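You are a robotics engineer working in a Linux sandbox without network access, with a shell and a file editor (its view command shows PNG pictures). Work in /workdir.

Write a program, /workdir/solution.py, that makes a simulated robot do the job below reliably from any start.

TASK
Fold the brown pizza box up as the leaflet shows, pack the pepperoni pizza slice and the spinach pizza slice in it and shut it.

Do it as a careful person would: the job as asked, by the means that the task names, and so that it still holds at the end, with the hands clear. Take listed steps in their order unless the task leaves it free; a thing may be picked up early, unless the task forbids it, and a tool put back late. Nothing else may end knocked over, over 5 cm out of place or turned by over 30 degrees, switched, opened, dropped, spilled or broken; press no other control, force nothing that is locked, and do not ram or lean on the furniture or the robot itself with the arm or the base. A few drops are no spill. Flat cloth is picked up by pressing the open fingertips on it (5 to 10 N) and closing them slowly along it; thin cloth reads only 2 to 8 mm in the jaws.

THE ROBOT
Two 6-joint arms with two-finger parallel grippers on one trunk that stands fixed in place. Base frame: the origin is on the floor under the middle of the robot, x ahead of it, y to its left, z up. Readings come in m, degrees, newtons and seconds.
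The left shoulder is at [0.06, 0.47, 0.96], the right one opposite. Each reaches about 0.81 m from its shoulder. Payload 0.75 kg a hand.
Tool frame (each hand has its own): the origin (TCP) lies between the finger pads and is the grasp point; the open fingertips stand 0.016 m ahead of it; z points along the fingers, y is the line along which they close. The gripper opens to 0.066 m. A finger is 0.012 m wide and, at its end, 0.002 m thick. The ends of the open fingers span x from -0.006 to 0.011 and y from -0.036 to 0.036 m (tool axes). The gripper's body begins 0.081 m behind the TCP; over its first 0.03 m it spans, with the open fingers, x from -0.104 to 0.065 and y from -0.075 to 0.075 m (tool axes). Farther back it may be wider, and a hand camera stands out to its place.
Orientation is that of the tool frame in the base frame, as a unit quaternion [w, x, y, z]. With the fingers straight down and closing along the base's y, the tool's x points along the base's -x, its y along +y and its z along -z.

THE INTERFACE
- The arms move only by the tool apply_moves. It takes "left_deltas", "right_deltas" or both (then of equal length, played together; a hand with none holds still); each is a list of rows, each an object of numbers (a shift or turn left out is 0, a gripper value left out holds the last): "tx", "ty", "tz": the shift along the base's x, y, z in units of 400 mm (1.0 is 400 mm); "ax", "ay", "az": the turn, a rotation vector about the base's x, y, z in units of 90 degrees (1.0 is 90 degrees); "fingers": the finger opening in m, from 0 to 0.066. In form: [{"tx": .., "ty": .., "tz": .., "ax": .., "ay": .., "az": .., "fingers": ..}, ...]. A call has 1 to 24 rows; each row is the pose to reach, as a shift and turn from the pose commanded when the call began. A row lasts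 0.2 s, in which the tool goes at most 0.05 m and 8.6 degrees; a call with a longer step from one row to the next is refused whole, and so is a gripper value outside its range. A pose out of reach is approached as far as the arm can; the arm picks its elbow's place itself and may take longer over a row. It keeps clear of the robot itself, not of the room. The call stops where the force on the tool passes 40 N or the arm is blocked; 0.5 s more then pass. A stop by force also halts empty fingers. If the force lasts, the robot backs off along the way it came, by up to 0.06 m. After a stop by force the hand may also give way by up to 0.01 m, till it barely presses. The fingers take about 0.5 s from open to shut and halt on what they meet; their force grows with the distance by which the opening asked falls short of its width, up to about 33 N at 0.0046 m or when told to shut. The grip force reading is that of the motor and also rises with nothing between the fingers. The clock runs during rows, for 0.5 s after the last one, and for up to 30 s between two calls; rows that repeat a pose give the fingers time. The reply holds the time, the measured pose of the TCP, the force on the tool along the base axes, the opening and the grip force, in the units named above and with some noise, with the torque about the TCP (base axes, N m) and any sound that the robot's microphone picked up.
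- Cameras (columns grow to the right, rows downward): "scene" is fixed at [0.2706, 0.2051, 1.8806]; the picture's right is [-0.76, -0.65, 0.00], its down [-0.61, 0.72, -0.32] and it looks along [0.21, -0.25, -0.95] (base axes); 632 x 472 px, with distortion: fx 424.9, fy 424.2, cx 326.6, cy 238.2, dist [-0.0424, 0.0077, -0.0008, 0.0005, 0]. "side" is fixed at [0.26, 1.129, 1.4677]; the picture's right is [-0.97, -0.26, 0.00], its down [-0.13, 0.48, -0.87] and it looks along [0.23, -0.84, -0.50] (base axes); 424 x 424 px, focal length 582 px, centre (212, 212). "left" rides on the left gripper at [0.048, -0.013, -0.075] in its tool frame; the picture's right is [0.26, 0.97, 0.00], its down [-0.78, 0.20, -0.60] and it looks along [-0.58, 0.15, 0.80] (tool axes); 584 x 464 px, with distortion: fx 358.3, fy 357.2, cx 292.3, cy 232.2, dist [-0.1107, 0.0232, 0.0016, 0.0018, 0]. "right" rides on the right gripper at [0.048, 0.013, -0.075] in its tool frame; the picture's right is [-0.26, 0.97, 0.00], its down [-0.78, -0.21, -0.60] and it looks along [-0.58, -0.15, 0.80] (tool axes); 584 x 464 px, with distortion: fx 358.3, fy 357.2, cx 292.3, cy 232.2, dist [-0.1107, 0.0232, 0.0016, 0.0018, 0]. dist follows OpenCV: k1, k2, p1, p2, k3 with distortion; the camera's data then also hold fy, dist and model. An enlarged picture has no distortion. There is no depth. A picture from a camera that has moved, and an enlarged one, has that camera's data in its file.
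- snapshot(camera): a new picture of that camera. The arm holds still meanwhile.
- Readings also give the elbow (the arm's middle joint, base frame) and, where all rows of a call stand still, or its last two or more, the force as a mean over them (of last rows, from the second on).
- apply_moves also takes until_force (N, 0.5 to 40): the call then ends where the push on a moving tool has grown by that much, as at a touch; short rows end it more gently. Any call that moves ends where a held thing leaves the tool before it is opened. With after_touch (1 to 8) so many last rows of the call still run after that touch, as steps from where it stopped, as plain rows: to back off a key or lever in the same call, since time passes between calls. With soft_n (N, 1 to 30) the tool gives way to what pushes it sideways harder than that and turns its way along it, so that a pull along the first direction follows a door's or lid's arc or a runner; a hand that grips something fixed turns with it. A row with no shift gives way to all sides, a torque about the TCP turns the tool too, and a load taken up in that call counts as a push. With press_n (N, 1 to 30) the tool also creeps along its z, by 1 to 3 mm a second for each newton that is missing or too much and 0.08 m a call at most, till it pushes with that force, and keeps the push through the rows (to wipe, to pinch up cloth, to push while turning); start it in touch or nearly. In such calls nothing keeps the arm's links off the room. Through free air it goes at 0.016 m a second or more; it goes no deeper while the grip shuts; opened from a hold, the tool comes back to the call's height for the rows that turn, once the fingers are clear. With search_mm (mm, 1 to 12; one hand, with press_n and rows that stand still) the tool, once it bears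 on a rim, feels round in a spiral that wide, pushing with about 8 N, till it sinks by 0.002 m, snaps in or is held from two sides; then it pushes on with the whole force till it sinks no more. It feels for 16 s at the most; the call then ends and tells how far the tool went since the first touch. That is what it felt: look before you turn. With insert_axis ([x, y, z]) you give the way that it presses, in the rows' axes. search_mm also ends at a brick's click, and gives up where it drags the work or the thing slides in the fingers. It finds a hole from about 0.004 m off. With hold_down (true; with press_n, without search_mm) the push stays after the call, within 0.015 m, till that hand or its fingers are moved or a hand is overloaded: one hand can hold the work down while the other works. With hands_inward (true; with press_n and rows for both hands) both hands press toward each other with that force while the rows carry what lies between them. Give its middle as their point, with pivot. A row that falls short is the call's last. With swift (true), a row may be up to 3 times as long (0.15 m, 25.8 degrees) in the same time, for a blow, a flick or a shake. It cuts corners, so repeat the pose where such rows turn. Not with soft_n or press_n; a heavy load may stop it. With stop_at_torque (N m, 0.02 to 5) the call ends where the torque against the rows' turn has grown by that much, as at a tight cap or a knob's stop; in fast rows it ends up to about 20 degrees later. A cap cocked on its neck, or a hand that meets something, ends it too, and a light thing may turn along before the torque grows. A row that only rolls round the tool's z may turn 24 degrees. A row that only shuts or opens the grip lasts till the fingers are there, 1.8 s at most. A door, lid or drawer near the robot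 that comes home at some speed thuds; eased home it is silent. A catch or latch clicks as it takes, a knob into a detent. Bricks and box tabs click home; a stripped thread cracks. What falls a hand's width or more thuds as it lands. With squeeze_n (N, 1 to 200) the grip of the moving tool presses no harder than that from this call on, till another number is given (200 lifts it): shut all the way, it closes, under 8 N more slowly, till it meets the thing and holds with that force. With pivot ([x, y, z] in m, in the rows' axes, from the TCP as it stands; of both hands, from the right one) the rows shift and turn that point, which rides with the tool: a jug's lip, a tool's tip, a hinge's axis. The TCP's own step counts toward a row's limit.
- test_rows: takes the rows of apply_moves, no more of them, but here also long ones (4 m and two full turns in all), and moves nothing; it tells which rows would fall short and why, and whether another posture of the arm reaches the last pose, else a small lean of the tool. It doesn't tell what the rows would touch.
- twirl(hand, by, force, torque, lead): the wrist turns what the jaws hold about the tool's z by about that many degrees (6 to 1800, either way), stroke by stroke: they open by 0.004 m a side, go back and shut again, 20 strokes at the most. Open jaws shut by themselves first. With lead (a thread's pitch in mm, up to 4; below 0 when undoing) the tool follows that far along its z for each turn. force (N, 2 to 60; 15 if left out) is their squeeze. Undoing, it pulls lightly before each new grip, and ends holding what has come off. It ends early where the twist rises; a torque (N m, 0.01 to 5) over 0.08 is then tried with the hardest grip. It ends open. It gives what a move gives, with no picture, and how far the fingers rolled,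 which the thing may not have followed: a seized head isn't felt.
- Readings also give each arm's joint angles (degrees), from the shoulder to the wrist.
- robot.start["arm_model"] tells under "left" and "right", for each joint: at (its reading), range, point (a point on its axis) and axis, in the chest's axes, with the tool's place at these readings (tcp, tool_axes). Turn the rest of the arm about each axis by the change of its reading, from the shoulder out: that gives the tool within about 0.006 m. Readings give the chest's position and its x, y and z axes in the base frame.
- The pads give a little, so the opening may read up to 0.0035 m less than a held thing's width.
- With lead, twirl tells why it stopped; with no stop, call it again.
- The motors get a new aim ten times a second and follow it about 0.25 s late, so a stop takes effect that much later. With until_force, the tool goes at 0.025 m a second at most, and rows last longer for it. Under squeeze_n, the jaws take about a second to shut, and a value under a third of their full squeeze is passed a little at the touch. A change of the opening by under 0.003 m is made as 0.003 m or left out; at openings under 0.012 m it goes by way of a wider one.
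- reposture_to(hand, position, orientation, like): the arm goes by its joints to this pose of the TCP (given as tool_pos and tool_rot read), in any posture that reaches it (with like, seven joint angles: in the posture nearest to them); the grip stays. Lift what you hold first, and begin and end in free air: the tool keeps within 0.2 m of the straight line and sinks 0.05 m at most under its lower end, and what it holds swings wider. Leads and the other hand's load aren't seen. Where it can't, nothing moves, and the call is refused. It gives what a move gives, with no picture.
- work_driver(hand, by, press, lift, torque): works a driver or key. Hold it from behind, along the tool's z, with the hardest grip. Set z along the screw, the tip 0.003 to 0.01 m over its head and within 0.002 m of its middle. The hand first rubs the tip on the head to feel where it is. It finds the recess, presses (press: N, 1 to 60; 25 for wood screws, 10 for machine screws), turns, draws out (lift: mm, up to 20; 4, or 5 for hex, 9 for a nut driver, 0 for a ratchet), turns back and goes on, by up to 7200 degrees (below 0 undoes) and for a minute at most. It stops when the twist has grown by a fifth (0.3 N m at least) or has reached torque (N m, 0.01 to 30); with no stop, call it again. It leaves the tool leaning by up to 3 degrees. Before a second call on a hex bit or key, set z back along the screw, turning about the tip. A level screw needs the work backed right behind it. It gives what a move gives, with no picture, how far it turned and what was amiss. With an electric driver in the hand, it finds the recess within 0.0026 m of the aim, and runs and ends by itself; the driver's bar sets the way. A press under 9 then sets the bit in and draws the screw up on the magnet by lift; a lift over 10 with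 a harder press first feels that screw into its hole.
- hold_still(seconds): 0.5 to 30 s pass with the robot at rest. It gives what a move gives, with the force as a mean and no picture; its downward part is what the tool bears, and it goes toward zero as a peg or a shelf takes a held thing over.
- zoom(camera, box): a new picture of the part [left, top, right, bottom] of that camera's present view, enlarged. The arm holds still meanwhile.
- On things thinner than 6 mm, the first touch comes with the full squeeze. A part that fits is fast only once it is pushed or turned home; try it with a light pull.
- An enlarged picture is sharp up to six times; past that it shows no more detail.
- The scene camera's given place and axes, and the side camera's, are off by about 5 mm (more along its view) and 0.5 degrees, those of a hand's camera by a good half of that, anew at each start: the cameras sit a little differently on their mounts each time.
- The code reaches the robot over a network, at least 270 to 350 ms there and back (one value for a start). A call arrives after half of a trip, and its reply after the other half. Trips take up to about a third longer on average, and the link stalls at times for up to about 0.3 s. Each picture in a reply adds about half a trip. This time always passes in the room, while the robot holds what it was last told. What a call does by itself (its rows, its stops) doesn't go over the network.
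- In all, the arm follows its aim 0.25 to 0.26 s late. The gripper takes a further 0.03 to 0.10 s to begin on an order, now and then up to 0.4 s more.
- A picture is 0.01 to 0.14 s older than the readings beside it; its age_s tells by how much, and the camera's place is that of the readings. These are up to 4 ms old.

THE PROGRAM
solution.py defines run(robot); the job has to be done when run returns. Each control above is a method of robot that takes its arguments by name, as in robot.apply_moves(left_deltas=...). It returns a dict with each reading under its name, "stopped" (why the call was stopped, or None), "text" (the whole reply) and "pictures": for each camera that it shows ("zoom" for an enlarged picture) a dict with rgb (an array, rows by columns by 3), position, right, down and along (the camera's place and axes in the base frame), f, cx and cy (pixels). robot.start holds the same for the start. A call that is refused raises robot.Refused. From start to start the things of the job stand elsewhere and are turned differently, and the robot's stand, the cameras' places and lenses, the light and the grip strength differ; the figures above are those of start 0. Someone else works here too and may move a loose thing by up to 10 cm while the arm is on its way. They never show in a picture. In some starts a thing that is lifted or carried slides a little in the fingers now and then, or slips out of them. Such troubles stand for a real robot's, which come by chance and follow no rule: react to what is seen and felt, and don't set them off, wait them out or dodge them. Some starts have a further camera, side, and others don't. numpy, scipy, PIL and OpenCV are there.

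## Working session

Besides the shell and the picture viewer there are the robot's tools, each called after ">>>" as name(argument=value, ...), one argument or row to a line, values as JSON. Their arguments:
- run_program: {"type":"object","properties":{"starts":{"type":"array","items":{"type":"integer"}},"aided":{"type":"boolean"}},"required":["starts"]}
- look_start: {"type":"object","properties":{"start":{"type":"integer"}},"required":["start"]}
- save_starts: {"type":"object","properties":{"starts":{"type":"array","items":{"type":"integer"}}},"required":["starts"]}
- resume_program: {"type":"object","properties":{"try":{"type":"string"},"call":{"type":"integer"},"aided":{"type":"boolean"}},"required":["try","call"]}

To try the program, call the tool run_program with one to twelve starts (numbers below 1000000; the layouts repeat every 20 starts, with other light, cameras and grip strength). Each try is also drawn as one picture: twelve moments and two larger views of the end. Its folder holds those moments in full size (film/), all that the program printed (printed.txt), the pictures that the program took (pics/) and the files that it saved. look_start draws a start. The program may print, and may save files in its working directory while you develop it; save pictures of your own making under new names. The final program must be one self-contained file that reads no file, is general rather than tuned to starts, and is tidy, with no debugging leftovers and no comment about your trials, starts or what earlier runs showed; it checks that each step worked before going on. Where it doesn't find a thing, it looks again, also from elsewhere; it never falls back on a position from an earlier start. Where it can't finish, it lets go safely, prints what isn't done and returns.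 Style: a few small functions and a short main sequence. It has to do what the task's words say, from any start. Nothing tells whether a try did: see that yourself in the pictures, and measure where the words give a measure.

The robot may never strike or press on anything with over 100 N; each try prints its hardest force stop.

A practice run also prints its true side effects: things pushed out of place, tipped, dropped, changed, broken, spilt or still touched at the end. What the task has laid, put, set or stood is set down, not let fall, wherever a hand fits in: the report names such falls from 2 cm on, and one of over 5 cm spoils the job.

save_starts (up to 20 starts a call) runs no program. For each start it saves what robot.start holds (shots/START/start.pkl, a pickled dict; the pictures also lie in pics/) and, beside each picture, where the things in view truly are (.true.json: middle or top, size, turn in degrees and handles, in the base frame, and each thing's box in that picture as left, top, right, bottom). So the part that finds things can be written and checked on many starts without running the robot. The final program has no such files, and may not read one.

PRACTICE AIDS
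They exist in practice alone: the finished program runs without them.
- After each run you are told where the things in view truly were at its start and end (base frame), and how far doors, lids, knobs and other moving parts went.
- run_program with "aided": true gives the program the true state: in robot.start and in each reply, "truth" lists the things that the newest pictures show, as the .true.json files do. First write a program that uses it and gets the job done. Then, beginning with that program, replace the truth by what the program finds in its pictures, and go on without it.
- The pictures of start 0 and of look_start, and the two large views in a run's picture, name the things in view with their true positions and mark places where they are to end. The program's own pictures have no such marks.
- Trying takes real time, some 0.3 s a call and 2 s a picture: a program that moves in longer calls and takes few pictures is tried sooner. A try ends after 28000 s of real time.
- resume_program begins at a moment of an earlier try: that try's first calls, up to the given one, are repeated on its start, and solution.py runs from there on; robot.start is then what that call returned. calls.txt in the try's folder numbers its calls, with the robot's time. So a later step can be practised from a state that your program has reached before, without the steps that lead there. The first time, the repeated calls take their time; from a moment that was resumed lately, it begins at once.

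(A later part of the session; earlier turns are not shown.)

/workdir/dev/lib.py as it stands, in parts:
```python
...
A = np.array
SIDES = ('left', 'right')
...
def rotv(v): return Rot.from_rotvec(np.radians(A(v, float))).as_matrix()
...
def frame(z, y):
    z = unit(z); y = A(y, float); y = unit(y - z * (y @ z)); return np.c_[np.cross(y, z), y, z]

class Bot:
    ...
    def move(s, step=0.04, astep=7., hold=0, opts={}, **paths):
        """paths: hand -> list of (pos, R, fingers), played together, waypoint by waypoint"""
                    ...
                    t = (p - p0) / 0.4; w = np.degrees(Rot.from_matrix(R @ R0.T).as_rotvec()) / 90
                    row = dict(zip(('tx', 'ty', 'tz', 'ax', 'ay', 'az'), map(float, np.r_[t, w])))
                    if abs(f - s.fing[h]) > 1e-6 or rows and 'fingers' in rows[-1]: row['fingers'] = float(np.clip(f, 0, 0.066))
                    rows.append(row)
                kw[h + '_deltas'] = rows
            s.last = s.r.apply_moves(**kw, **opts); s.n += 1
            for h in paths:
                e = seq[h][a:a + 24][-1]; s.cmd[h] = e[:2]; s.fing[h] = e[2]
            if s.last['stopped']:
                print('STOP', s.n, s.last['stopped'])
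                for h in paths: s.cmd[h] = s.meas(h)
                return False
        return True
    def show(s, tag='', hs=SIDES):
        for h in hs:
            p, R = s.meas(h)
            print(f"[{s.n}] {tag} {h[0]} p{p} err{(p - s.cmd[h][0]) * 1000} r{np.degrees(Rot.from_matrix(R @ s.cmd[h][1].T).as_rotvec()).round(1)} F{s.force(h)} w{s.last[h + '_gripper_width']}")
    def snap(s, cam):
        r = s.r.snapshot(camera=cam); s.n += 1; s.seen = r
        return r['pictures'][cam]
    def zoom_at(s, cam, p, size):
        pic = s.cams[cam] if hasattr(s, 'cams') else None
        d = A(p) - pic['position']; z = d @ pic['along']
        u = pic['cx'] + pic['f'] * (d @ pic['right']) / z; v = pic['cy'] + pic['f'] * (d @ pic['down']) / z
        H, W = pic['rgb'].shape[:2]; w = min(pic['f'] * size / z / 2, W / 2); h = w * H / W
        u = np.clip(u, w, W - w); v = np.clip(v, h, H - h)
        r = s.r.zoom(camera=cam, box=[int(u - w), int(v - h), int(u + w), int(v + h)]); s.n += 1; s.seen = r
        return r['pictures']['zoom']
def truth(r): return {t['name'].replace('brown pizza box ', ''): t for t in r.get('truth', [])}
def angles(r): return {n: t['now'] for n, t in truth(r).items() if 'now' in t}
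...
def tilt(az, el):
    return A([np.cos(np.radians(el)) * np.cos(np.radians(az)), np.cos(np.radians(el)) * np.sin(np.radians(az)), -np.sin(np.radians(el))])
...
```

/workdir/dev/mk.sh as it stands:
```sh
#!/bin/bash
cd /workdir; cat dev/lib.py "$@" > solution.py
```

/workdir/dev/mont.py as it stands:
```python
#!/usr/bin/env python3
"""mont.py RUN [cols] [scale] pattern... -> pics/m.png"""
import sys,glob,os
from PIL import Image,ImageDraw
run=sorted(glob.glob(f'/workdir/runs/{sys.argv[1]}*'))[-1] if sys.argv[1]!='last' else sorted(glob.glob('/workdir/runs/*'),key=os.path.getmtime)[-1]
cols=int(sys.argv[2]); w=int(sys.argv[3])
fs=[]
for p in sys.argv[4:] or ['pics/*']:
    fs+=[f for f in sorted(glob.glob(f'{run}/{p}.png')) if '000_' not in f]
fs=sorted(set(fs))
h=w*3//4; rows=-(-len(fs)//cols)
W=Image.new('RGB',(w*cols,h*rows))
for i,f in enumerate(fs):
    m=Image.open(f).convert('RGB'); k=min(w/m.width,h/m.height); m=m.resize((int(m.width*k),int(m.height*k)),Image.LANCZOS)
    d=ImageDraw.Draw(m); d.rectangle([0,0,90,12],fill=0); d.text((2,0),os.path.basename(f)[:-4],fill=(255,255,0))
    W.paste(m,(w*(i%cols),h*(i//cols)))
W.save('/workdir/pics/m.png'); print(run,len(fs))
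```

```bash
cd /workdir; dev/mont.py last 2 600; cat $(ls -dt runs/* | head -1)/printed.txt
```

```text
/workdir/runs/004_start19 4
[[-0.9994  0.02   -0.0286]
 [ 0.0349  0.5732 -0.8187]
 [ 0.     -0.8192 -0.5736]]
[1]  l p[0.4684 0.3513 0.9813] err[-14.4037 -12.1686   4.2716] r[2.  0.7 0.7] F[-9.2 -1.9 -0.1] w0.0661
[1]  r p[0.4624 0.1092 0.9449] err[ -7.748  -52.3571  -7.3567] r[-2.6  2.4 -3.3] F[-3.7 -5.9  1.5] w0.0023
[2]  l p[0.4711 0.3528 0.8174] err[-11.7037 -10.6686  10.3716] r[ 1.8 -0.1  0.2] F[1.8 1.5 3.3] w0.0661
[2]  r p[0.4614 0.1069 0.7852] err[ -8.748  -54.6571   2.9433] r[-1.8  1.7 -3.2] F[1.4 1.3 3.3] w0.0023
[3] 0.020 l p[0.4701 0.3525 0.805 ] err[-12.7037 -10.9686   7.9716] r[1.7 0.4 0.5] F[-2.2 -0.3  3.6] w0.0661
[3] 0.020 r p[0.4603 0.106  0.7734] err[ -9.848  -55.5571   1.1433] r[-1.9  1.8 -3. ] F[-1.9 -3.   3.5] w0.0023
[4] 0.015 l p[0.4697 0.3525 0.8   ] err[-13.1037 -10.9686   7.9716] r[1.7 0.4 0.5] F[-3.2  1.2  3.7] w0.0661
[4] 0.015 r p[0.4603 0.1055 0.7682] err[ -9.848  -56.0571   0.9433] r[-1.9  1.8 -3. ] F[ 0.  -1.2  3.6] w0.0023
[5] 0.010 l p[0.469  0.3523 0.7947] err[-13.8037 -11.1686   7.6716] r[1.8 0.4 0.6] F[-4.   1.2  3.7] w0.0661
[5] 0.010 r p[0.4598 0.1049 0.7619] err[-10.348  -56.6571  -0.3567] r[-2.1  1.8 -3.1] F[ -9.5 -13.7   5.9] w0.0023
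[6] 0.005 l p[0.4678 0.3521 0.7891] err[-15.0037 -11.3686   7.0716] r[1.6 0.6 0.5] F[-6.5  0.6  5.2] w0.0661
[6] 0.005 r p[0.461  0.1065 0.7619] err[ -9.148  -55.0571   4.6433] r[-1.5  1.5 -3. ] F[-4.2 -6.4  7.1] w0.0023
[7] -0.000 l p[0.4678 0.3522 0.784 ] err[-15.0037 -11.2686   6.9716] r[1.6 0.7 0.3] F[-7.1  0.5  5.3] w0.0661
[7] -0.000 r p[0.4624 0.1086 0.7616] err[ -7.748  -52.9571   9.3433] r[-1.2  1.2 -3.1] F[ -8.4 -12.9  11.6] w0.0023
[8] -0.005 l p[0.4676 0.352  0.7795] err[-15.2037 -11.4686   7.4716] r[1.6 0.6 0.4] F[-5.4  0.2  3.9] w0.0661
[8] -0.005 r p[0.4636 0.1101 0.7615] err[ -6.548  -51.4571  14.2433] r[-0.7  0.8 -3. ] F[ 2.9  4.2 10.2] w0.0023
[9] -0.010 l p[0.4678 0.3525 0.7775] err[-15.0037 -10.9686  10.4716] r[1.5 0.6 0.8] F[-8.7  0.9 10.1] w0.065
[9] -0.010 r p[0.4641 0.1107 0.7613] err[ -6.048  -50.8571  19.0433] r[-0.3  0.6 -3. ] F[ -7.9 -11.   14.2] w0.0023
[10] -0.015 l p[0.4679 0.3525 0.7774] err[-14.9037 -10.9686  10.3716] r[1.5 0.6 0.8] F[-8.2  0.7 11. ] w0.065
[10] -0.015 r p[0.4656 0.1127 0.7612] err[ -4.548  -48.8571  23.9433] r[ 0.   0.5 -2.9] F[-5.4 -9.  16.3] w0.0023
[11] -0.020 l p[0.4679 0.3525 0.7774] err[-14.9037 -10.9686  10.3716] r[1.5 0.6 0.8] F[-7.3  0.3 10.7] w0.065
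[11] -0.020 r p[0.4665 0.1139 0.7614] err[ -3.648  -47.6571  29.1433] r[ 0.3  0.2 -3. ] F[ -7.7 -12.1  19.7] w0.0023
[12] -0.025 l p[0.4679 0.3526 0.7774] err[-14.9037 -10.8686  10.3716] r[1.5 0.7 0.7] F[-7.3  0.8 11.6] w0.065
[12] -0.025 r p[0.4674 0.1151 0.7612] err[ -2.748  -46.4571  33.9433] r[ 0.9 -0.2 -2.9] F[ 2.   2.1 18.7] w0.0023
[15] y0.220 l p[0.4689 0.3522 0.7777] err[-13.5547  -1.2747  10.6716] r[1.4 1.6 1.6] F[-5.5  8.  12.1] w0.065
[16] y0.215 l p[0.47   0.3522 0.7776] err[-12.2802   3.7222  10.5716] r[1.4 2.1 2.3] F[-5.7  9.4 13.1] w0.0646
[17] y0.210 l p[0.4705 0.352  0.7774] err[-11.6057   8.5192  10.3716] r[1.4 2.2 2.9] F[-5.7 12.6 14. ] w0.0646
[18] y0.205 l p[0.4718 0.3515 0.7774] err[-10.1312  13.0162  10.3716] r[1.4 2.5 3.5] F[-7.8 14.6 18.3] w0.0646
[19] y0.200 l p[0.4742 0.3491 0.7776] err[-7.5567 15.6131 10.5716] r[1.5 2.1 4.1] F[-6.8 13.5 14.8] w0.065
[20] y0.195 l p[0.4755 0.3479 0.7775] err[-6.0822 19.4101 10.4716] r[1.5 2.  4.3] F[-5.9 15.4 15.9] w0.065
[21] y0.190 l p[0.4802 0.3458 0.7776] err[-1.2077 22.307  10.5716] r[ 1.8 -0.1  4.4] F[-2.  15.1 13.2] w0.0654
[22] y0.185 l p[0.4813 0.3455 0.7777] err[ 0.0668 27.004  10.6716] r[1.7 0.1 4.9] F[-4.4 15.9 13.3] w0.0654
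[23] y0.180 l p[0.4833 0.3446 0.7777] err[ 2.2413 31.1009 10.6716] r[ 1.9 -0.1  5.3] F[-1.6 17.7 12.3] w0.0654
[24] y0.175 l p[0.4852 0.3436 0.7779] err[ 4.3158 35.0979 10.8716] r[ 2.  -0.5  5.8] F[-0.2 19.1 13.1] w0.0657
{'inner wall': -0.0, 'wall top': -0.0, 'front wall': 0.1, 'back wall': 0.1, 'right side': 0.1, 'right front ear': -0.0, 'right back ear': 0.1, 'left side': 0.1, 'left front ear': -0.0, 'left back ear': 0.0, 'lid': -0.0, 'right lid wing': 0.0}
{'inner wall': -0.0, 'wall top': -0.0, 'front wall': 0.1, 'back wall': 0.1, 'right side': 0.1, 'right front ear': -0.0, 'right back ear': 0.1, 'left side': 0.1, 'left front ear': -0.0, 'left back ear': 0.0, 'lid': -0.0, 'right lid wing': 0.0} {'name': 'brown pizza box', 'centre': [0.485, 0.15, 0.741], 'size': [0.183, 0.193, 0.003], 'yaw': 178.0, 'tilt': 0, 'foot_top_z': [0.74, 0.743]}
{'left': ([0.48088, 0.3085, 0.76703], [-2.772, -158.824, 82.678]), 'right': ([0.47015, 0.16156, 0.72726], [-57.567, 131.429, 27.167])}
```

View /workdir/pics/m.png

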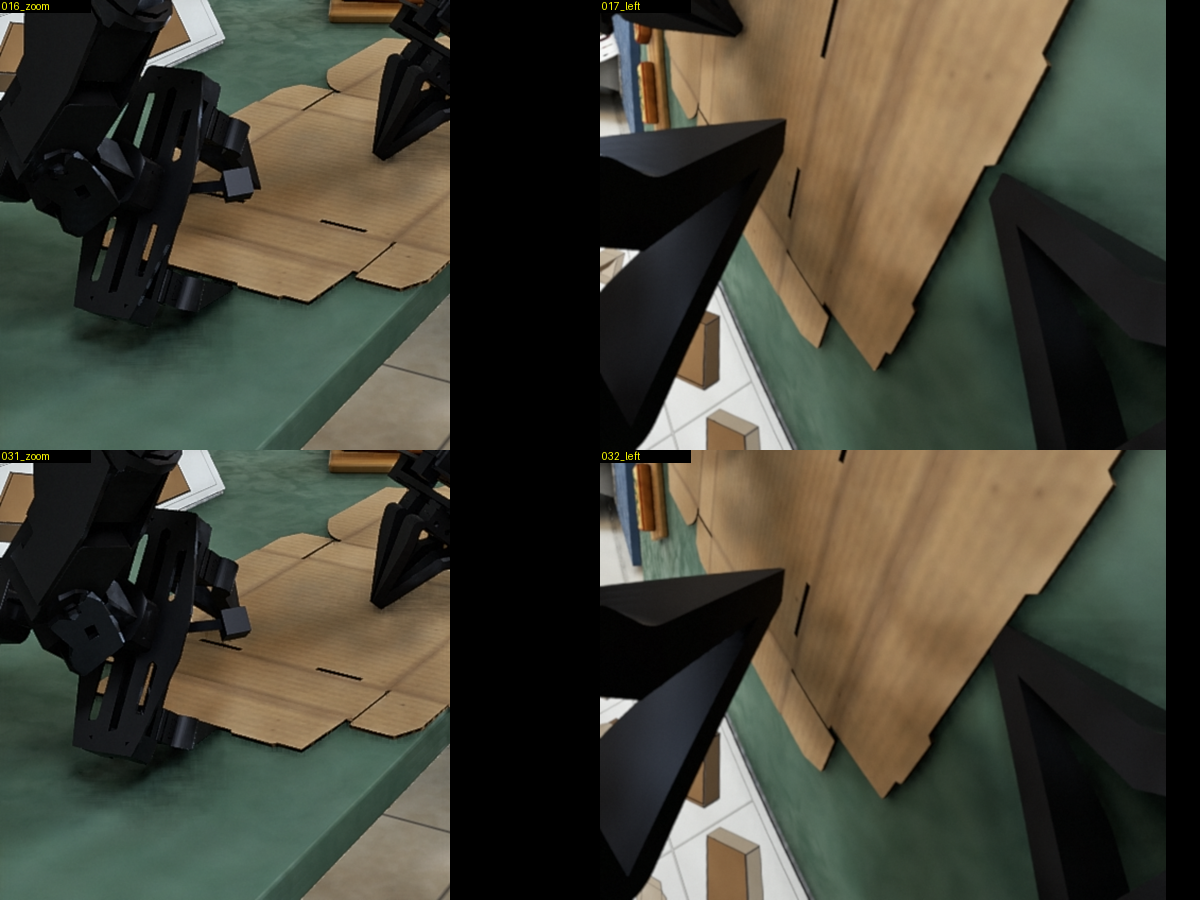

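```bash
cd /workdir; cat >> dev/lib.py <<'E'
import builtins
_log = open('log.txt', 'w')
def print(*a): builtins.print(*a, file=_log, flush=True)
def short(r): return ' '.join(f"{''.join(w[0] for w in n.split())}={v:.0f}" for n, v in sorted(angles(r).items()) if abs(v) > .5)
E
cat > dev/l.sh <<'E'
#!/bin/bash
cd /workdir; d=$(ls -dt runs/* | head -1); f=$(find $d -name log.txt); cat $f
E
chmod +x dev/l.sh
cat > dev/e3.py <<'E'
def run(robot):
    b=Bot(robot); b.cams={'side':b.snap('side')}
    p,R=b.cmd['left']; p=p.copy()
    for i in range(12):
        p=p+A([0,-0.001*(i>3)*(i-3),0.007])
        b.move(left=(p,R),step=0.002); b.show(f'up{i}',['left'])
        if i%2: b.zoom_at('side',[0.49,0.3,0.77],0.3); print(short(b.seen),truth(b.seen)['brown pizza box']['centre'])
    print(b.last['text'])
E
dev/mk.sh dev/e3.py
```

```text
(no output)
```

>>> resume_program(
  try="004_start19",
  call=26,
  aided=true,
)

```text
start 19: the program ran to its end; ended at 62 s after 19 calls; force stops 0; side effects: pizza box is still touched; picture: runs/005_start19/film.png
truly, at the start (base frame, m): brown pizza box middle [0.475, 0.14, 0.741], turned 178.0 degrees; pepperoni pizza slice middle [0.524, -0.323, 0.763], turned -61.0 degrees; brown pizza box inside top [0.475, 0.138, 0.743], turned 178.0 degrees; spinach pizza slice middle [0.645, -0.263, 0.763], turned -68.0 degrees; brown pizza box right side middle [0.359, 0.143, 0.741], turned to 0.0 degrees (shut 90.0, open 0.0); brown pizza box right back ear middle [0.356, 0.023, 0.741], turned to 0.0 degrees (shut 90.0, open 0.0); brown pizza box right front ear middle [0.363, 0.266, 0.741], turned to -0.0 degrees (shut 90.0, open 0.0); brown pizza box back wall middle [0.471, 0.019, 0.741], turned to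 -0.0 degrees (shut 90.0, open 0.0); brown pizza box right lid wing middle [0.362, -0.096, 0.741], turned to 0.0 degrees (shut 90.0, open 0.0); brown pizza box front wall middle [0.479, 0.261, 0.741], turned to -0.0 degrees (shut 90.0, open 0.0); brown pizza box wall top middle [0.479, 0.288, 0.741], turned to -0.0 degrees (shut 90.0, open 0.0); brown pizza box lid middle [0.468, -0.096, 0.741], turned to 0.0 degrees (shut 90.0, open 0.0); brown pizza box inner wall middle [0.48, 0.315, 0.741], turned to 0.0 degrees (shut 90.0, open 0.0)
truly, at the end (base frame, m): brown pizza box middle [0.486, 0.149, 0.741], turned 178.0 degrees; pepperoni pizza slice middle [0.524, -0.323, 0.763], turned -61.0 degrees; brown pizza box inside top [0.486, 0.148, 0.743], turned 178.0 degrees; spinach pizza slice middle [0.645, -0.263, 0.763], turned -68.0 degrees; brown pizza box back wall middle [0.481, 0.029, 0.741], turned to 0.1 degrees (shut 90.0, open 0.0); brown pizza box right side middle [0.37, 0.154, 0.742], turned to 0.1 degrees (shut 90.0, open 0.0); brown pizza box front wall middle [0.491, 0.27, 0.741], turned to -0.0 degrees (shut 90.0, open 0.0); brown pizza box wall top middle [0.492, 0.297, 0.742], turned to 1.5 degrees (shut 90.0, open 0.0); brown pizza box inner wall middle [0.493, 0.322, 0.752], turned to 25.5 degrees (shut 90.0, open 0.0); brown pizza box right back ear middle [0.365, 0.034, 0.742], turned to 0.1 degrees (shut 90.0, open 0.0); brown pizza box right front ear middle [0.376, 0.276, 0.742], turned to -0.0 degrees (shut 90.0, open 0.0); brown pizza box left side middle [0.601, 0.144, 0.742], turned to 0.1 degrees (shut 90.0, open 0.0); brown pizza box left back ear middle [0.596, 0.024, 0.742], turned to 0.1 degrees (shut 90.0, open 0.0); brown pizza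 box left front ear middle [0.606, 0.267, 0.742], turned to -0.0 degrees (shut 90.0, open 0.0); brown pizza box lid middle [0.476, -0.087, 0.742], turned to -0.0 degrees (shut 90.0, open 0.0); brown pizza box right lid wing middle [0.37, -0.086, 0.742], turned to 0.0 degrees (shut 90.0, open 0.0)
truly, parts that move: brown pizza box right side turns from 90 (shut) to 0 (open) degrees: 0 at the start, 0 to 0.1 on the way, 0.1 at the end; brown pizza box right back ear turns from 90 (shut) to 0 (open) degrees: 0 at the start, 0 to 0.1 on the way, 0.1 at the end; brown pizza box right front ear turns from 90 (shut) to 0 (open) degrees: -0 at the start, -0 to -0 on the way, -0 at the end; brown pizza box back wall turns from 90 (shut) to 0 (open) degrees: -0 at the start, -0 to 0.1 on the way, 0.1 at the end; brown pizza box right lid wing turns from 90 (shut) to 0 (open) degrees: 0 at the start, 0 to 0 on the way, 0 at the end; brown pizza box front wall turns from 90 (shut) to 0 (open) degrees: -0 at the start, -0 to 0.3 on the way, -0 at the end; brown pizza box wall top turns from 90 (shut) to 0 (open) degrees: -0 at the start, -0 to 15.3 on the way, 1.5 at the end; brown pizza box lid turns from 90 (shut) to 0 (open) degrees: 0 at the start, -0.1 to 0 on the way, -0 at the end
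```

```bash
cd /workdir; dev/mont.py last 4 400; dev/l.sh
```

```text
/workdir/runs/005_start19 8
[2] up0 l p[0.4855 0.3431 0.7781] err[ 0.1 -0.3 -6.8] r[ 0.1 -0.2 -0. ] F[ 4.9 17.2  1.9] w0.0661
[3] up1 l p[0.4836 0.3428 0.7782] err[ -1.8  -0.6 -13.7] r[ 0.6  0.1 -0.4] F[11.3 16.7 -8.4] w0.0661
 [0.486, 0.149, 0.741]
[5] up2 l p[0.4834 0.342  0.7849] err[ -2.   -1.4 -14. ] r[ 0.8  0.2 -0.4] F[ 8.7 15.7 -6.4] w0.0661
[6] up3 l p[0.4832 0.3404 0.7924] err[ -2.2  -3.  -13.5] r[ 0.8  0.2 -0.4] F[ 8.7 15.2 -4. ] w0.0661
iw=8 wt=8 [0.486, 0.149, 0.741]
[8] up4 l p[0.4831 0.337  0.8004] err[ -2.3  -5.4 -12.5] r[ 0.5  0.4 -0.6] F[ 6.6 14.8 -3.4] w0.0661
[9] up5 l p[0.4829 0.3311 0.8096] err[ -2.5  -9.3 -10.3] r[ 0.4  0.4 -1.1] F[ 5.8 13.7  0.4] w0.0661
iw=24 wt=15 [0.486, 0.149, 0.741]
[11] up6 l p[0.4821 0.3203 0.8196] err[ -3.3 -17.1  -7.3] r[ 0.2  0.2 -1.7] F[3.1 8.4 1.1] w0.0661
[12] up7 l p[0.4754 0.2976 0.8267] err[-10.  -35.8  -7.2] r[-0.3  0.9 -3.8] F[ 3.   0.1 -2.5] w0.0661
iw=26 wt=2 [0.486, 0.149, 0.741]
[14] up8 l p[0.4691 0.2848 0.8274] err[-16.3 -43.6 -13.5] r[-0.3  1.9 -4.9] F[ 9.3 -0.6 -7.5] w0.0661
[15] up9 l p[0.4675 0.2786 0.8336] err[-17.9 -43.8 -14.3] r[-0.3  2.2 -5.1] F[ 6.8  0.1 -7.2] w0.0661
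iw=26 wt=2 [0.486, 0.149, 0.741]
[17] up10 l p[0.4657 0.2707 0.8408] err[-19.7 -44.7 -14.1] r[-0.3  2.2 -5.3] F[ 8.   0.3 -6.4] w0.0661
[18] up11 l p[0.4646 0.264  0.8458] err[-20.8 -43.4 -16.1] r[-0.3  2.7 -5.1] F[ 0.9  0.8 -6.4] w0.0661
iw=26 wt=2 [0.486, 0.149, 0.741]
t: 61.1
left_tool_pos: [0.4646, 0.264, 0.8458]
left_tool_rot: [-0.022, 0.001, 0.894, -0.447]
left_wrist_force: [0.9, 0.8, -6.4]
left_wrist_torque: [-0.17, 0.14, -0.14]
left_gripper_width: 0.0661
left_grip_force: 0.0
left_joint angles: [6.4, 31.9, 0.0, 104.6, 64.6, 62.2, -36.2]
left_elbow: [0.2681, 0.4472, 1.1829]
right_tool_pos: [0.4706, 0.113, 0.7616]
right_tool_rot: [0.302, -0.351, 0.869, 0.176]
right_wrist_force: [-1.7, -4.6, 19.1]
right_wrist_torque: [-0.19, 0.09, -0.04]
right_gripper_width: 0.0023
right_grip_force: 0.1
right_joint angles: [55.4, 68.3, 0.0, 41.8, -4.4, 29.1, 14.5]
right_elbow: [0.2309, -0.2221, 1.015]
left joints allow a turn about the tool's z of: [140.0, -210.0]
chest position: [-0.0003, 0.0, 0.96]
chest axes: [[1.0, 0.0, 0.0003], [0.0, 1.0, 0.0002], [-0.0003, -0.0002, 1.0]]
```

View /workdir/pics/m.png

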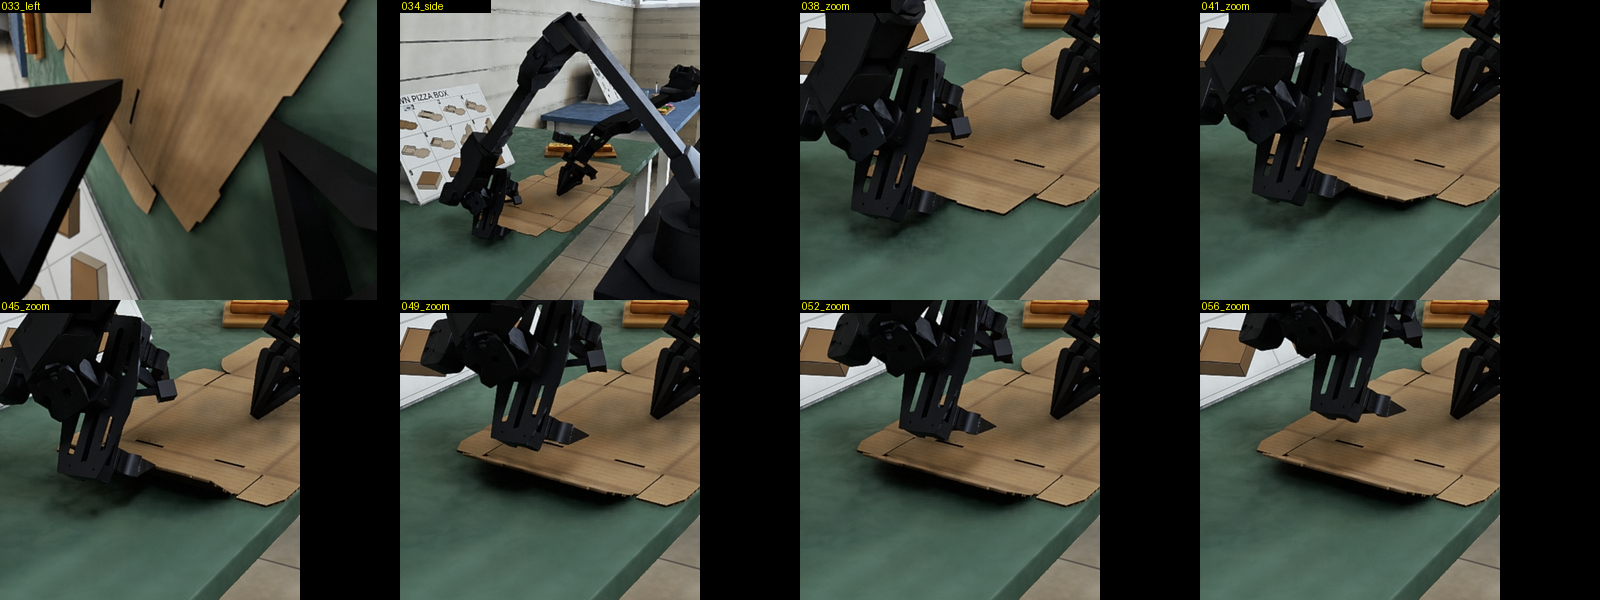

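```bash
cd /workdir
python3 - <<'E'
s=open('/workdir/dev/lib.py').read()
s=s.replace("            if s.last['stopped']:","""            extra = [l for l in s.last['text'].split('\\n') if not l.startswith(('t:', 'left_', 'right_', 'chest', 'left joints', 'right joints'))]
            if extra: print('TEXT', s.n, extra)
            if s.last['stopped']:""")
open('/workdir/dev/lib.py','w').write(s)
E
cat > dev/e4.py <<'E'
import pickle
def run(robot):
    b=Bot(robot); b.cams=robot.start['pictures']; rng=np.random.default_rng(1); rec=[]
    def note(): rec.append(({h:b.cmd[h] for h in SIDES},{k:v for k,v in b.last.items() if k not in('pictures','truth','arm_model')}))
    note()
    b.move(left=([0.42,0.25,0.92],frame(tilt(-30,70),[0,1,0])),right=([0.42,-0.15,0.92],frame(tilt(40,60),[0,1,0]))); note()
    home=dict(b.cmd)
    for i in range(70):
        s=[1,1,0.3,0.1][i%4]
        if i%4==0: base={h:(home[h][0]+rng.uniform(-1,1,3)*[.06,.06,.05],rotv(rng.uniform(-15,15,3))@home[h][1]) for h in SIDES}
        else: base={h:(b.cmd[h][0]+s*rng.uniform(-.03,.03,3),rotv(s*rng.uniform(-6,6,3))@b.cmd[h][1]) for h in SIDES}
        b.move(step=[0.04,0.01,0.005][i%3],**base); note()
        if i%10==9: b.move(hold=6,**b.cmd); note()
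    pickle.dump((robot.start['arm_model'],rec),open('rec.pkl','wb'))
E
dev/mk.sh dev/e4.py
```

```text
(no output)
```

>>> run_program(
  starts=[19,14],
)

```text
start 19: the program ran to its end; ended at 145 s after 78 calls; force stops 0; side effects: none; picture: runs/006_start19/film.png
truly, at the start (base frame, m): brown pizza box middle [0.475, 0.14, 0.741], turned 178.0 degrees; pepperoni pizza slice middle [0.524, -0.323, 0.763], turned -61.0 degrees; brown pizza box inside top [0.475, 0.138, 0.743], turned 178.0 degrees; spinach pizza slice middle [0.645, -0.263, 0.763], turned -68.0 degrees; brown pizza box right side middle [0.359, 0.143, 0.741], turned to 0.0 degrees (shut 90.0, open 0.0); brown pizza box right back ear middle [0.356, 0.023, 0.741], turned to 0.0 degrees (shut 90.0, open 0.0); brown pizza box right front ear middle [0.363, 0.266, 0.741], turned to -0.0 degrees (shut 90.0, open 0.0); brown pizza box back wall middle [0.471, 0.019, 0.741], turned to -0.0 degrees (shut 90.0, open 0.0); brown pizza box right lid wing middle [0.362, -0.096, 0.741], turned to 0.0 degrees (shut 90.0, open 0.0); brown pizza box front wall middle [0.479, 0.261, 0.741], turned to -0.0 degrees (shut 90.0, open 0.0); brown pizza box wall top middle [0.479, 0.288, 0.741], turned to -0.0 degrees (shut 90.0, open 0.0); brown pizza box lid middle [0.468, -0.096, 0.741], turned to 0.0 degrees (shut 90.0, open 0.0); brown pizza box inner wall middle [0.48, 0.315, 0.741], turned to 0.0 degrees (shut 90.0, open 0.0)
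truly, at the end (base frame, m): brown pizza box middle [0.475, 0.14, 0.741], turned 178.0 degrees; pepperoni pizza slice middle [0.524, -0.323, 0.763], turned -61.0 degrees; brown pizza box inside top [0.475, 0.138, 0.743], turned 178.0 degrees; spinach pizza slice middle [0.645, -0.263, 0.763], turned -68.0 degrees; brown pizza box right front ear middle [0.363, 0.266, 0.741], turned to -0.0 degrees (shut 90.0, open 0.0); brown pizza box lid flap middle [0.464, -0.207, 0.741], turned to 0.0 degrees (shut 90.0, open 0.0); brown pizza box lid middle [0.468, -0.096, 0.741], turned to 0.0 degrees (shut 90.0, open 0.0); brown pizza box right lid wing middle [0.362, -0.096, 0.741], turned to 0.0 degrees (shut 90.0, open 0.0); brown pizza box wall top middle [0.479, 0.288, 0.741], turned to -0.0 degrees (shut 90.0, open 0.0); brown pizza box front wall middle [0.479, 0.261, 0.741], turned to -0.0 degrees (shut 90.0, open 0.0); brown pizza box right side middle [0.359, 0.143, 0.741], turned to 0.0 degrees (shut 90.0, open 0.0); brown pizza box inner wall middle [0.48, 0.315, 0.741], turned to 0.0 degrees (shut 90.0, open 0.0); brown pizza box left lid wing middle [0.573, -0.103, 0.741], turned to 0.0 degrees (shut 90.0, open 0.0); brown pizza box back wall middle [0.471, 0.019, 0.741], turned to -0.0 degrees (shut 90.0, open 0.0); serving board middle [0.584, -0.293, 0.746], turned -64.0 degrees; brown pizza box right back ear middle [0.356, 0.023, 0.741], turned to 0.0 degrees (shut 90.0, open 0.0)
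truly, parts that move: brown pizza box right side turns from 90 (shut) to 0 (open) degrees: 0 at the start, 0 to 0 on the way, 0 at the end; brown pizza box right back ear turns from 90 (shut) to 0 (open) degrees: 0 at the start, 0 to 0 on the way, 0 at the end; brown pizza box right front ear turns from 90 (shut) to 0 (open) degrees: -0 at the start, -0 to -0 on the way, -0 at the end; brown pizza box back wall turns from 90 (shut) to 0 (open) degrees: -0 at the start, -0 to -0 on the way, -0 at the end; brown pizza box right lid wing turns from 90 (shut) to 0 (open) degrees: 0 at the start, 0 to 0 on the way, 0 at the end; brown pizza box front wall turns from 90 (shut) to 0 (open) degrees: -0 at the start, -0 to -0 on the way, -0 at the end; brown pizza box wall top turns from 90 (shut) to 0 (open) degrees: -0 at the start, -0 to -0 on the way, -0 at the end; brown pizza box lid turns from 90 (shut) to 0 (open) degrees: 0 at the start, 0 to 0 on the way, 0 at the end

start 14: the program ran to its end; ended at 142 s after 78 calls; force stops 0; side effects: none; picture: runs/006_start14/film.png
truly, at the start (base frame, m): brown pizza box middle [0.538, 0.237, 0.741], turned 168.0 degrees; pepperoni pizza slice middle [0.478, -0.302, 0.763], turned -74.0 degrees; brown pizza box inside top [0.537, 0.236, 0.743], turned 168.0 degrees; spinach pizza slice middle [0.611, -0.272, 0.763], turned -81.0 degrees; brown pizza box lid flap middle [0.465, -0.102, 0.741], turned to 0.0 degrees (shut 90.0, open 0.0); brown pizza box right lid wing middle [0.384, 0.025, 0.741], turned to 0.0 degrees (shut 90.0, open 0.0); brown pizza box right back ear middle [0.4, 0.144, 0.741], turned to 0.0 degrees (shut 90.0, open 0.0); brown pizza box lid middle [0.489, 0.006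, 0.741], turned to 0.0 degrees (shut 90.0, open 0.0); brown pizza box right side middle [0.425, 0.261, 0.741], turned to 0.0 degrees (shut 90.0, open 0.0); brown pizza box back wall middle [0.513, 0.119, 0.741], turned to -0.0 degrees (shut 90.0, open 0.0); brown pizza box left lid wing middle [0.591, -0.019, 0.741], turned to 0.0 degrees (shut 90.0, open 0.0); serving board middle [0.544, -0.287, 0.746], turned -77.0 degrees; brown pizza box right front ear middle [0.45, 0.381, 0.741], turned to -0.0 degrees (shut 90.0, open 0.0); brown pizza box left back ear middle [0.626, 0.096, 0.741], turned to 0.0 degrees (shut 90.0, open 0.0)
truly, at the end (base frame, m): brown pizza box middle [0.538, 0.237, 0.741], turned 168.0 degrees; pepperoni pizza slice middle [0.478, -0.302, 0.763], turned -74.0 degrees; brown pizza box inside top [0.537, 0.236, 0.743], turned 168.0 degrees; spinach pizza slice middle [0.611, -0.272, 0.763], turned -81.0 degrees; brown pizza box right side middle [0.425, 0.261, 0.741], turned to 0.0 degrees (shut 90.0, open 0.0); brown pizza box lid flap middle [0.465, -0.102, 0.741], turned to 0.0 degrees (shut 90.0, open 0.0); brown pizza box right front ear middle [0.45, 0.381, 0.741], turned to -0.0 degrees (shut 90.0, open 0.0); brown pizza box right back ear middle [0.4, 0.144, 0.741], turned to 0.0 degrees (shut 90.0, open 0.0); serving board middle [0.544, -0.287, 0.746], turned -77.0 degrees; brown pizza box lid middle [0.489, 0.006, 0.741], turned to 0.0 degrees (shut 90.0, open 0.0); brown pizza box right lid wing middle [0.384, 0.025, 0.741], turned to 0.0 degrees (shut 90.0, open 0.0); brown pizza box left lid wing middle [0.591, -0.019, 0.741], turned to 0.0 degrees (shut 90.0, open 0.0); brown pizza box front wall middle [0.563, 0.355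, 0.741], turned to -0.0 degrees (shut 90.0, open 0.0); brown pizza box back wall middle [0.513, 0.119, 0.741], turned to -0.0 degrees (shut 90.0, open 0.0); brown pizza box wall top middle [0.569, 0.382, 0.741], turned to -0.0 degrees (shut 90.0, open 0.0); brown pizza box inner wall middle [0.574, 0.408, 0.741], turned to 0.0 degrees (shut 90.0, open 0.0)
truly, parts that move: brown pizza box lid flap turns from 90 (shut) to 0 (open) degrees: 0 at the start, 0 to 0 on the way, 0 at the end; brown pizza box right lid wing turns from 90 (shut) to 0 (open) degrees: 0 at the start, 0 to 0 on the way, 0 at the end; brown pizza box right back ear turns from 90 (shut) to 0 (open) degrees: 0 at the start, 0 to 0 on the way, 0 at the end; brown pizza box lid turns from 90 (shut) to 0 (open) degrees: 0 at the start, 0 to 0 on the way, 0 at the end; brown pizza box right side turns from 90 (shut) to 0 (open) degrees: 0 at the start, 0 to 0 on the way, 0 at the end; brown pizza box back wall turns from 90 (shut) to 0 (open) degrees: -0 at the start, -0 to -0 on the way, -0 at the end; brown pizza box left lid wing turns from 90 (shut) to 0 (open) degrees: 0 at the start, 0 to 0 on the way, 0 at the end; brown pizza box right front ear turns from 90 (shut) to 0 (open) degrees: -0 at the start, -0 to -0 on the way, -0 at the end
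```

```bash
cd /workdir; dev/l.sh; ls runs/*/rec.pkl runs/*/*/rec.pkl
```

```text
runs/006_start14/rec.pkl
runs/006_start19/rec.pklls: cannot access 'runs/*/*/rec.pkl': No such file or directory
```

```bash
cd /workdir; cat > dev/an1.py <<'E'
import pickle,sys,numpy as np
from scipy.spatial.transform import Rotation as Rot
import cv2
np.set_printoptions(precision=2,suppress=True,linewidth=200)
A=np.array; J6=[0,1,3,4,5,6]
def fk(m,q):
    R=np.eye(3); t=np.zeros(3); ax=[];pt=[]
    for k,i in enumerate(J6):
        a=A(m['axis'][i]); a=a/np.linalg.norm(a); p=A(m['point'][i]); ax.append(R@a); pt.append(R@p+t)
        Q=Rot.from_rotvec(a*np.radians(q[k]-m['at'][i])).as_matrix()
        t=t+R@(p-Q@p); R=R@Q
    P=R@A(m['tcp'])+t
    J=A([np.r_[np.cross(a,P-p),a] for a,p in zip(ax,pt)]).T
    return P+[0,0,.96],R@A(m['tool_axes']).T,J
def quat2R(q): return Rot.from_quat([q[1], q[2], q[3], q[0]]).as_matrix()
img=np.full((4*250,6*300,3),255,np.uint8); row=0
for run in ['006_start19','006_start14']:
  am,rec=pickle.load(open(f'runs/{run}/rec.pkl','rb'))
  for h in ['left','right']:
    E=[];Q=[];FK=[];T=[];G=[]
    for cmd,r in rec:
        q=A(r[h+'_joint angles'])[J6]; P,R,J=fk(am[h],q)
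        p=A(r[h+'_tool_pos']); Rm=quat2R(r[h+'_tool_rot'])
        FK.append(np.r_[(P-p)*1000,np.degrees(Rot.from_matrix(R@Rm.T).as_rotvec())])
        e=np.r_[cmd[h][0]-p,Rot.from_matrix(cmd[h][1]@Rm.T).as_rotvec()]
        E.append(np.degrees(np.linalg.solve(J,e))); Q.append(q); T.append(J.T@np.r_[r[h+'_wrist_force'],r[h+'_wrist_torque']])
    E=A(E);Q=A(Q);T=A(T); dQ=np.diff(Q,axis=0)
    print(run,h,'fk err',np.mean(FK,0),np.std(FK,0))
    for j in range(6):
        up=dQ[:,j]>.25; dn=dQ[:,j]<-.25
        k=np.polyfit(np.radians(E[:,j]),T[:,j],1)
        print(j,f'up {E[1:][up,j].mean():.2f}+-{E[1:][up,j].std():.2f} dn {E[1:][dn,j].mean():.2f}+-{E[1:][dn,j].std():.2f}  k={k}, res {np.std(T[:,j]-np.polyval(k,np.radians(E[:,j]))):.2f}')
        for d,e in zip(dQ[:,j],E[1:,j]):
            cv2.circle(img,(int(j*300+150+np.sign(d)*np.sqrt(abs(d))*30),int(row*250+125-e*50)),2,(0,0,0),-1)
        cv2.line(img,(j*300,row*250+125),(j*300+290,row*250+125),(0,0,255)); cv2.line(img,(j*300+150,row*250),(j*300+150,row*250+240),(0,0,255))
    row+=1
cv2.imwrite('pics/m.png',img)
E
python3 dev/an1.py
```

```text
006_start19 left fk err [ 0.05 -0.12  0.12 -0.01 -0.02 -0.  ] [0.2  0.25 0.26 0.06 0.05 0.07]
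0 up 0.45+-0.18 dn 0.18+-0.18  k=[-22.16   0.1 ], res 0.35
1 up 1.04+-0.22 dn -0.01+-0.33  k=[-39.02   0.75], res 0.79
2 up -0.25+-0.22 dn -1.15+-0.21  k=[-216.5    -2.36], res 1.33
3 up -0.88+-0.71 dn -1.52+-1.31  k=[-0.46 -0.02], res 0.13
4 up 0.25+-0.33 dn -0.20+-0.26  k=[60.42  0.04], res 1.09
5 up 1.57+-1.45 dn 0.93+-0.80  k=[ 0.61 -0.01], res 0.05
006_start19 right fk err [-0.03 -0.14  0.05 -0.01  0.01  0.  ] [0.25 0.25 0.31 0.06 0.06 0.06]
0 up -0.19+-0.18 dn -0.40+-0.17  k=[-27.74  -0.13], res 0.46
1 up 0.31+-0.23 dn -0.97+-0.24  k=[-39.32   0.14], res 0.59
2 up 0.46+-0.35 dn -0.37+-0.26  k=[-187.08    0.27], res 1.32
3 up 3.08+-2.02 dn 1.95+-1.32  k=[-0.6   0.04], res 0.12
4 up -0.53+-0.56 dn -1.19+-0.57  k=[25.21  0.27], res 1.16
5 up -1.88+-1.33 dn -2.90+-2.11  k=[0.23 0.02], res 0.07
006_start14 left fk err [ 0.04  0.04  0.06 -0.   -0.01  0.  ] [0.25 0.22 0.27 0.05 0.06 0.06]
0 up 0.34+-0.16 dn 0.19+-0.16  k=[-21.69   0.06], res 0.36
1 up 0.97+-0.22 dn -0.09+-0.28  k=[-44.19   0.73], res 0.81
2 up -0.18+-0.22 dn -0.98+-0.22  k=[-219.52   -1.94], res 1.22
3 up -0.66+-0.60 dn -1.15+-0.57  k=[-2.53 -0.05], res 0.11
4 up 0.21+-0.32 dn -0.26+-0.38  k=[23.66  0.1 ], res 1.09
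5 up 1.26+-0.66 dn 0.71+-0.65  k=[ 1.48 -0.02], res 0.06
006_start14 right fk err [ 0.08 -0.07  0.12  0.01  0.   -0.02] [0.23 0.25 0.28 0.06 0.06 0.06]
0 up 0.25+-0.19 dn 0.04+-0.21  k=[-2.42 -0.01], res 0.43
1 up 0.85+-0.17 dn -0.36+-0.26  k=[-31.36   0.39], res 0.65
2 up -0.06+-0.24 dn -1.05+-0.26  k=[-212.06   -2.01], res 1.06
3 up -0.82+-1.09 dn -1.02+-1.22  k=[ 0.75 -0.  ], res 0.13
4 up 0.28+-0.38 dn -0.23+-0.38  k=[50.31 -0.14], res 1.16
5 up 0.85+-1.26 dn 0.97+-1.20  k=[-0.69  0.01], res 0.05
```

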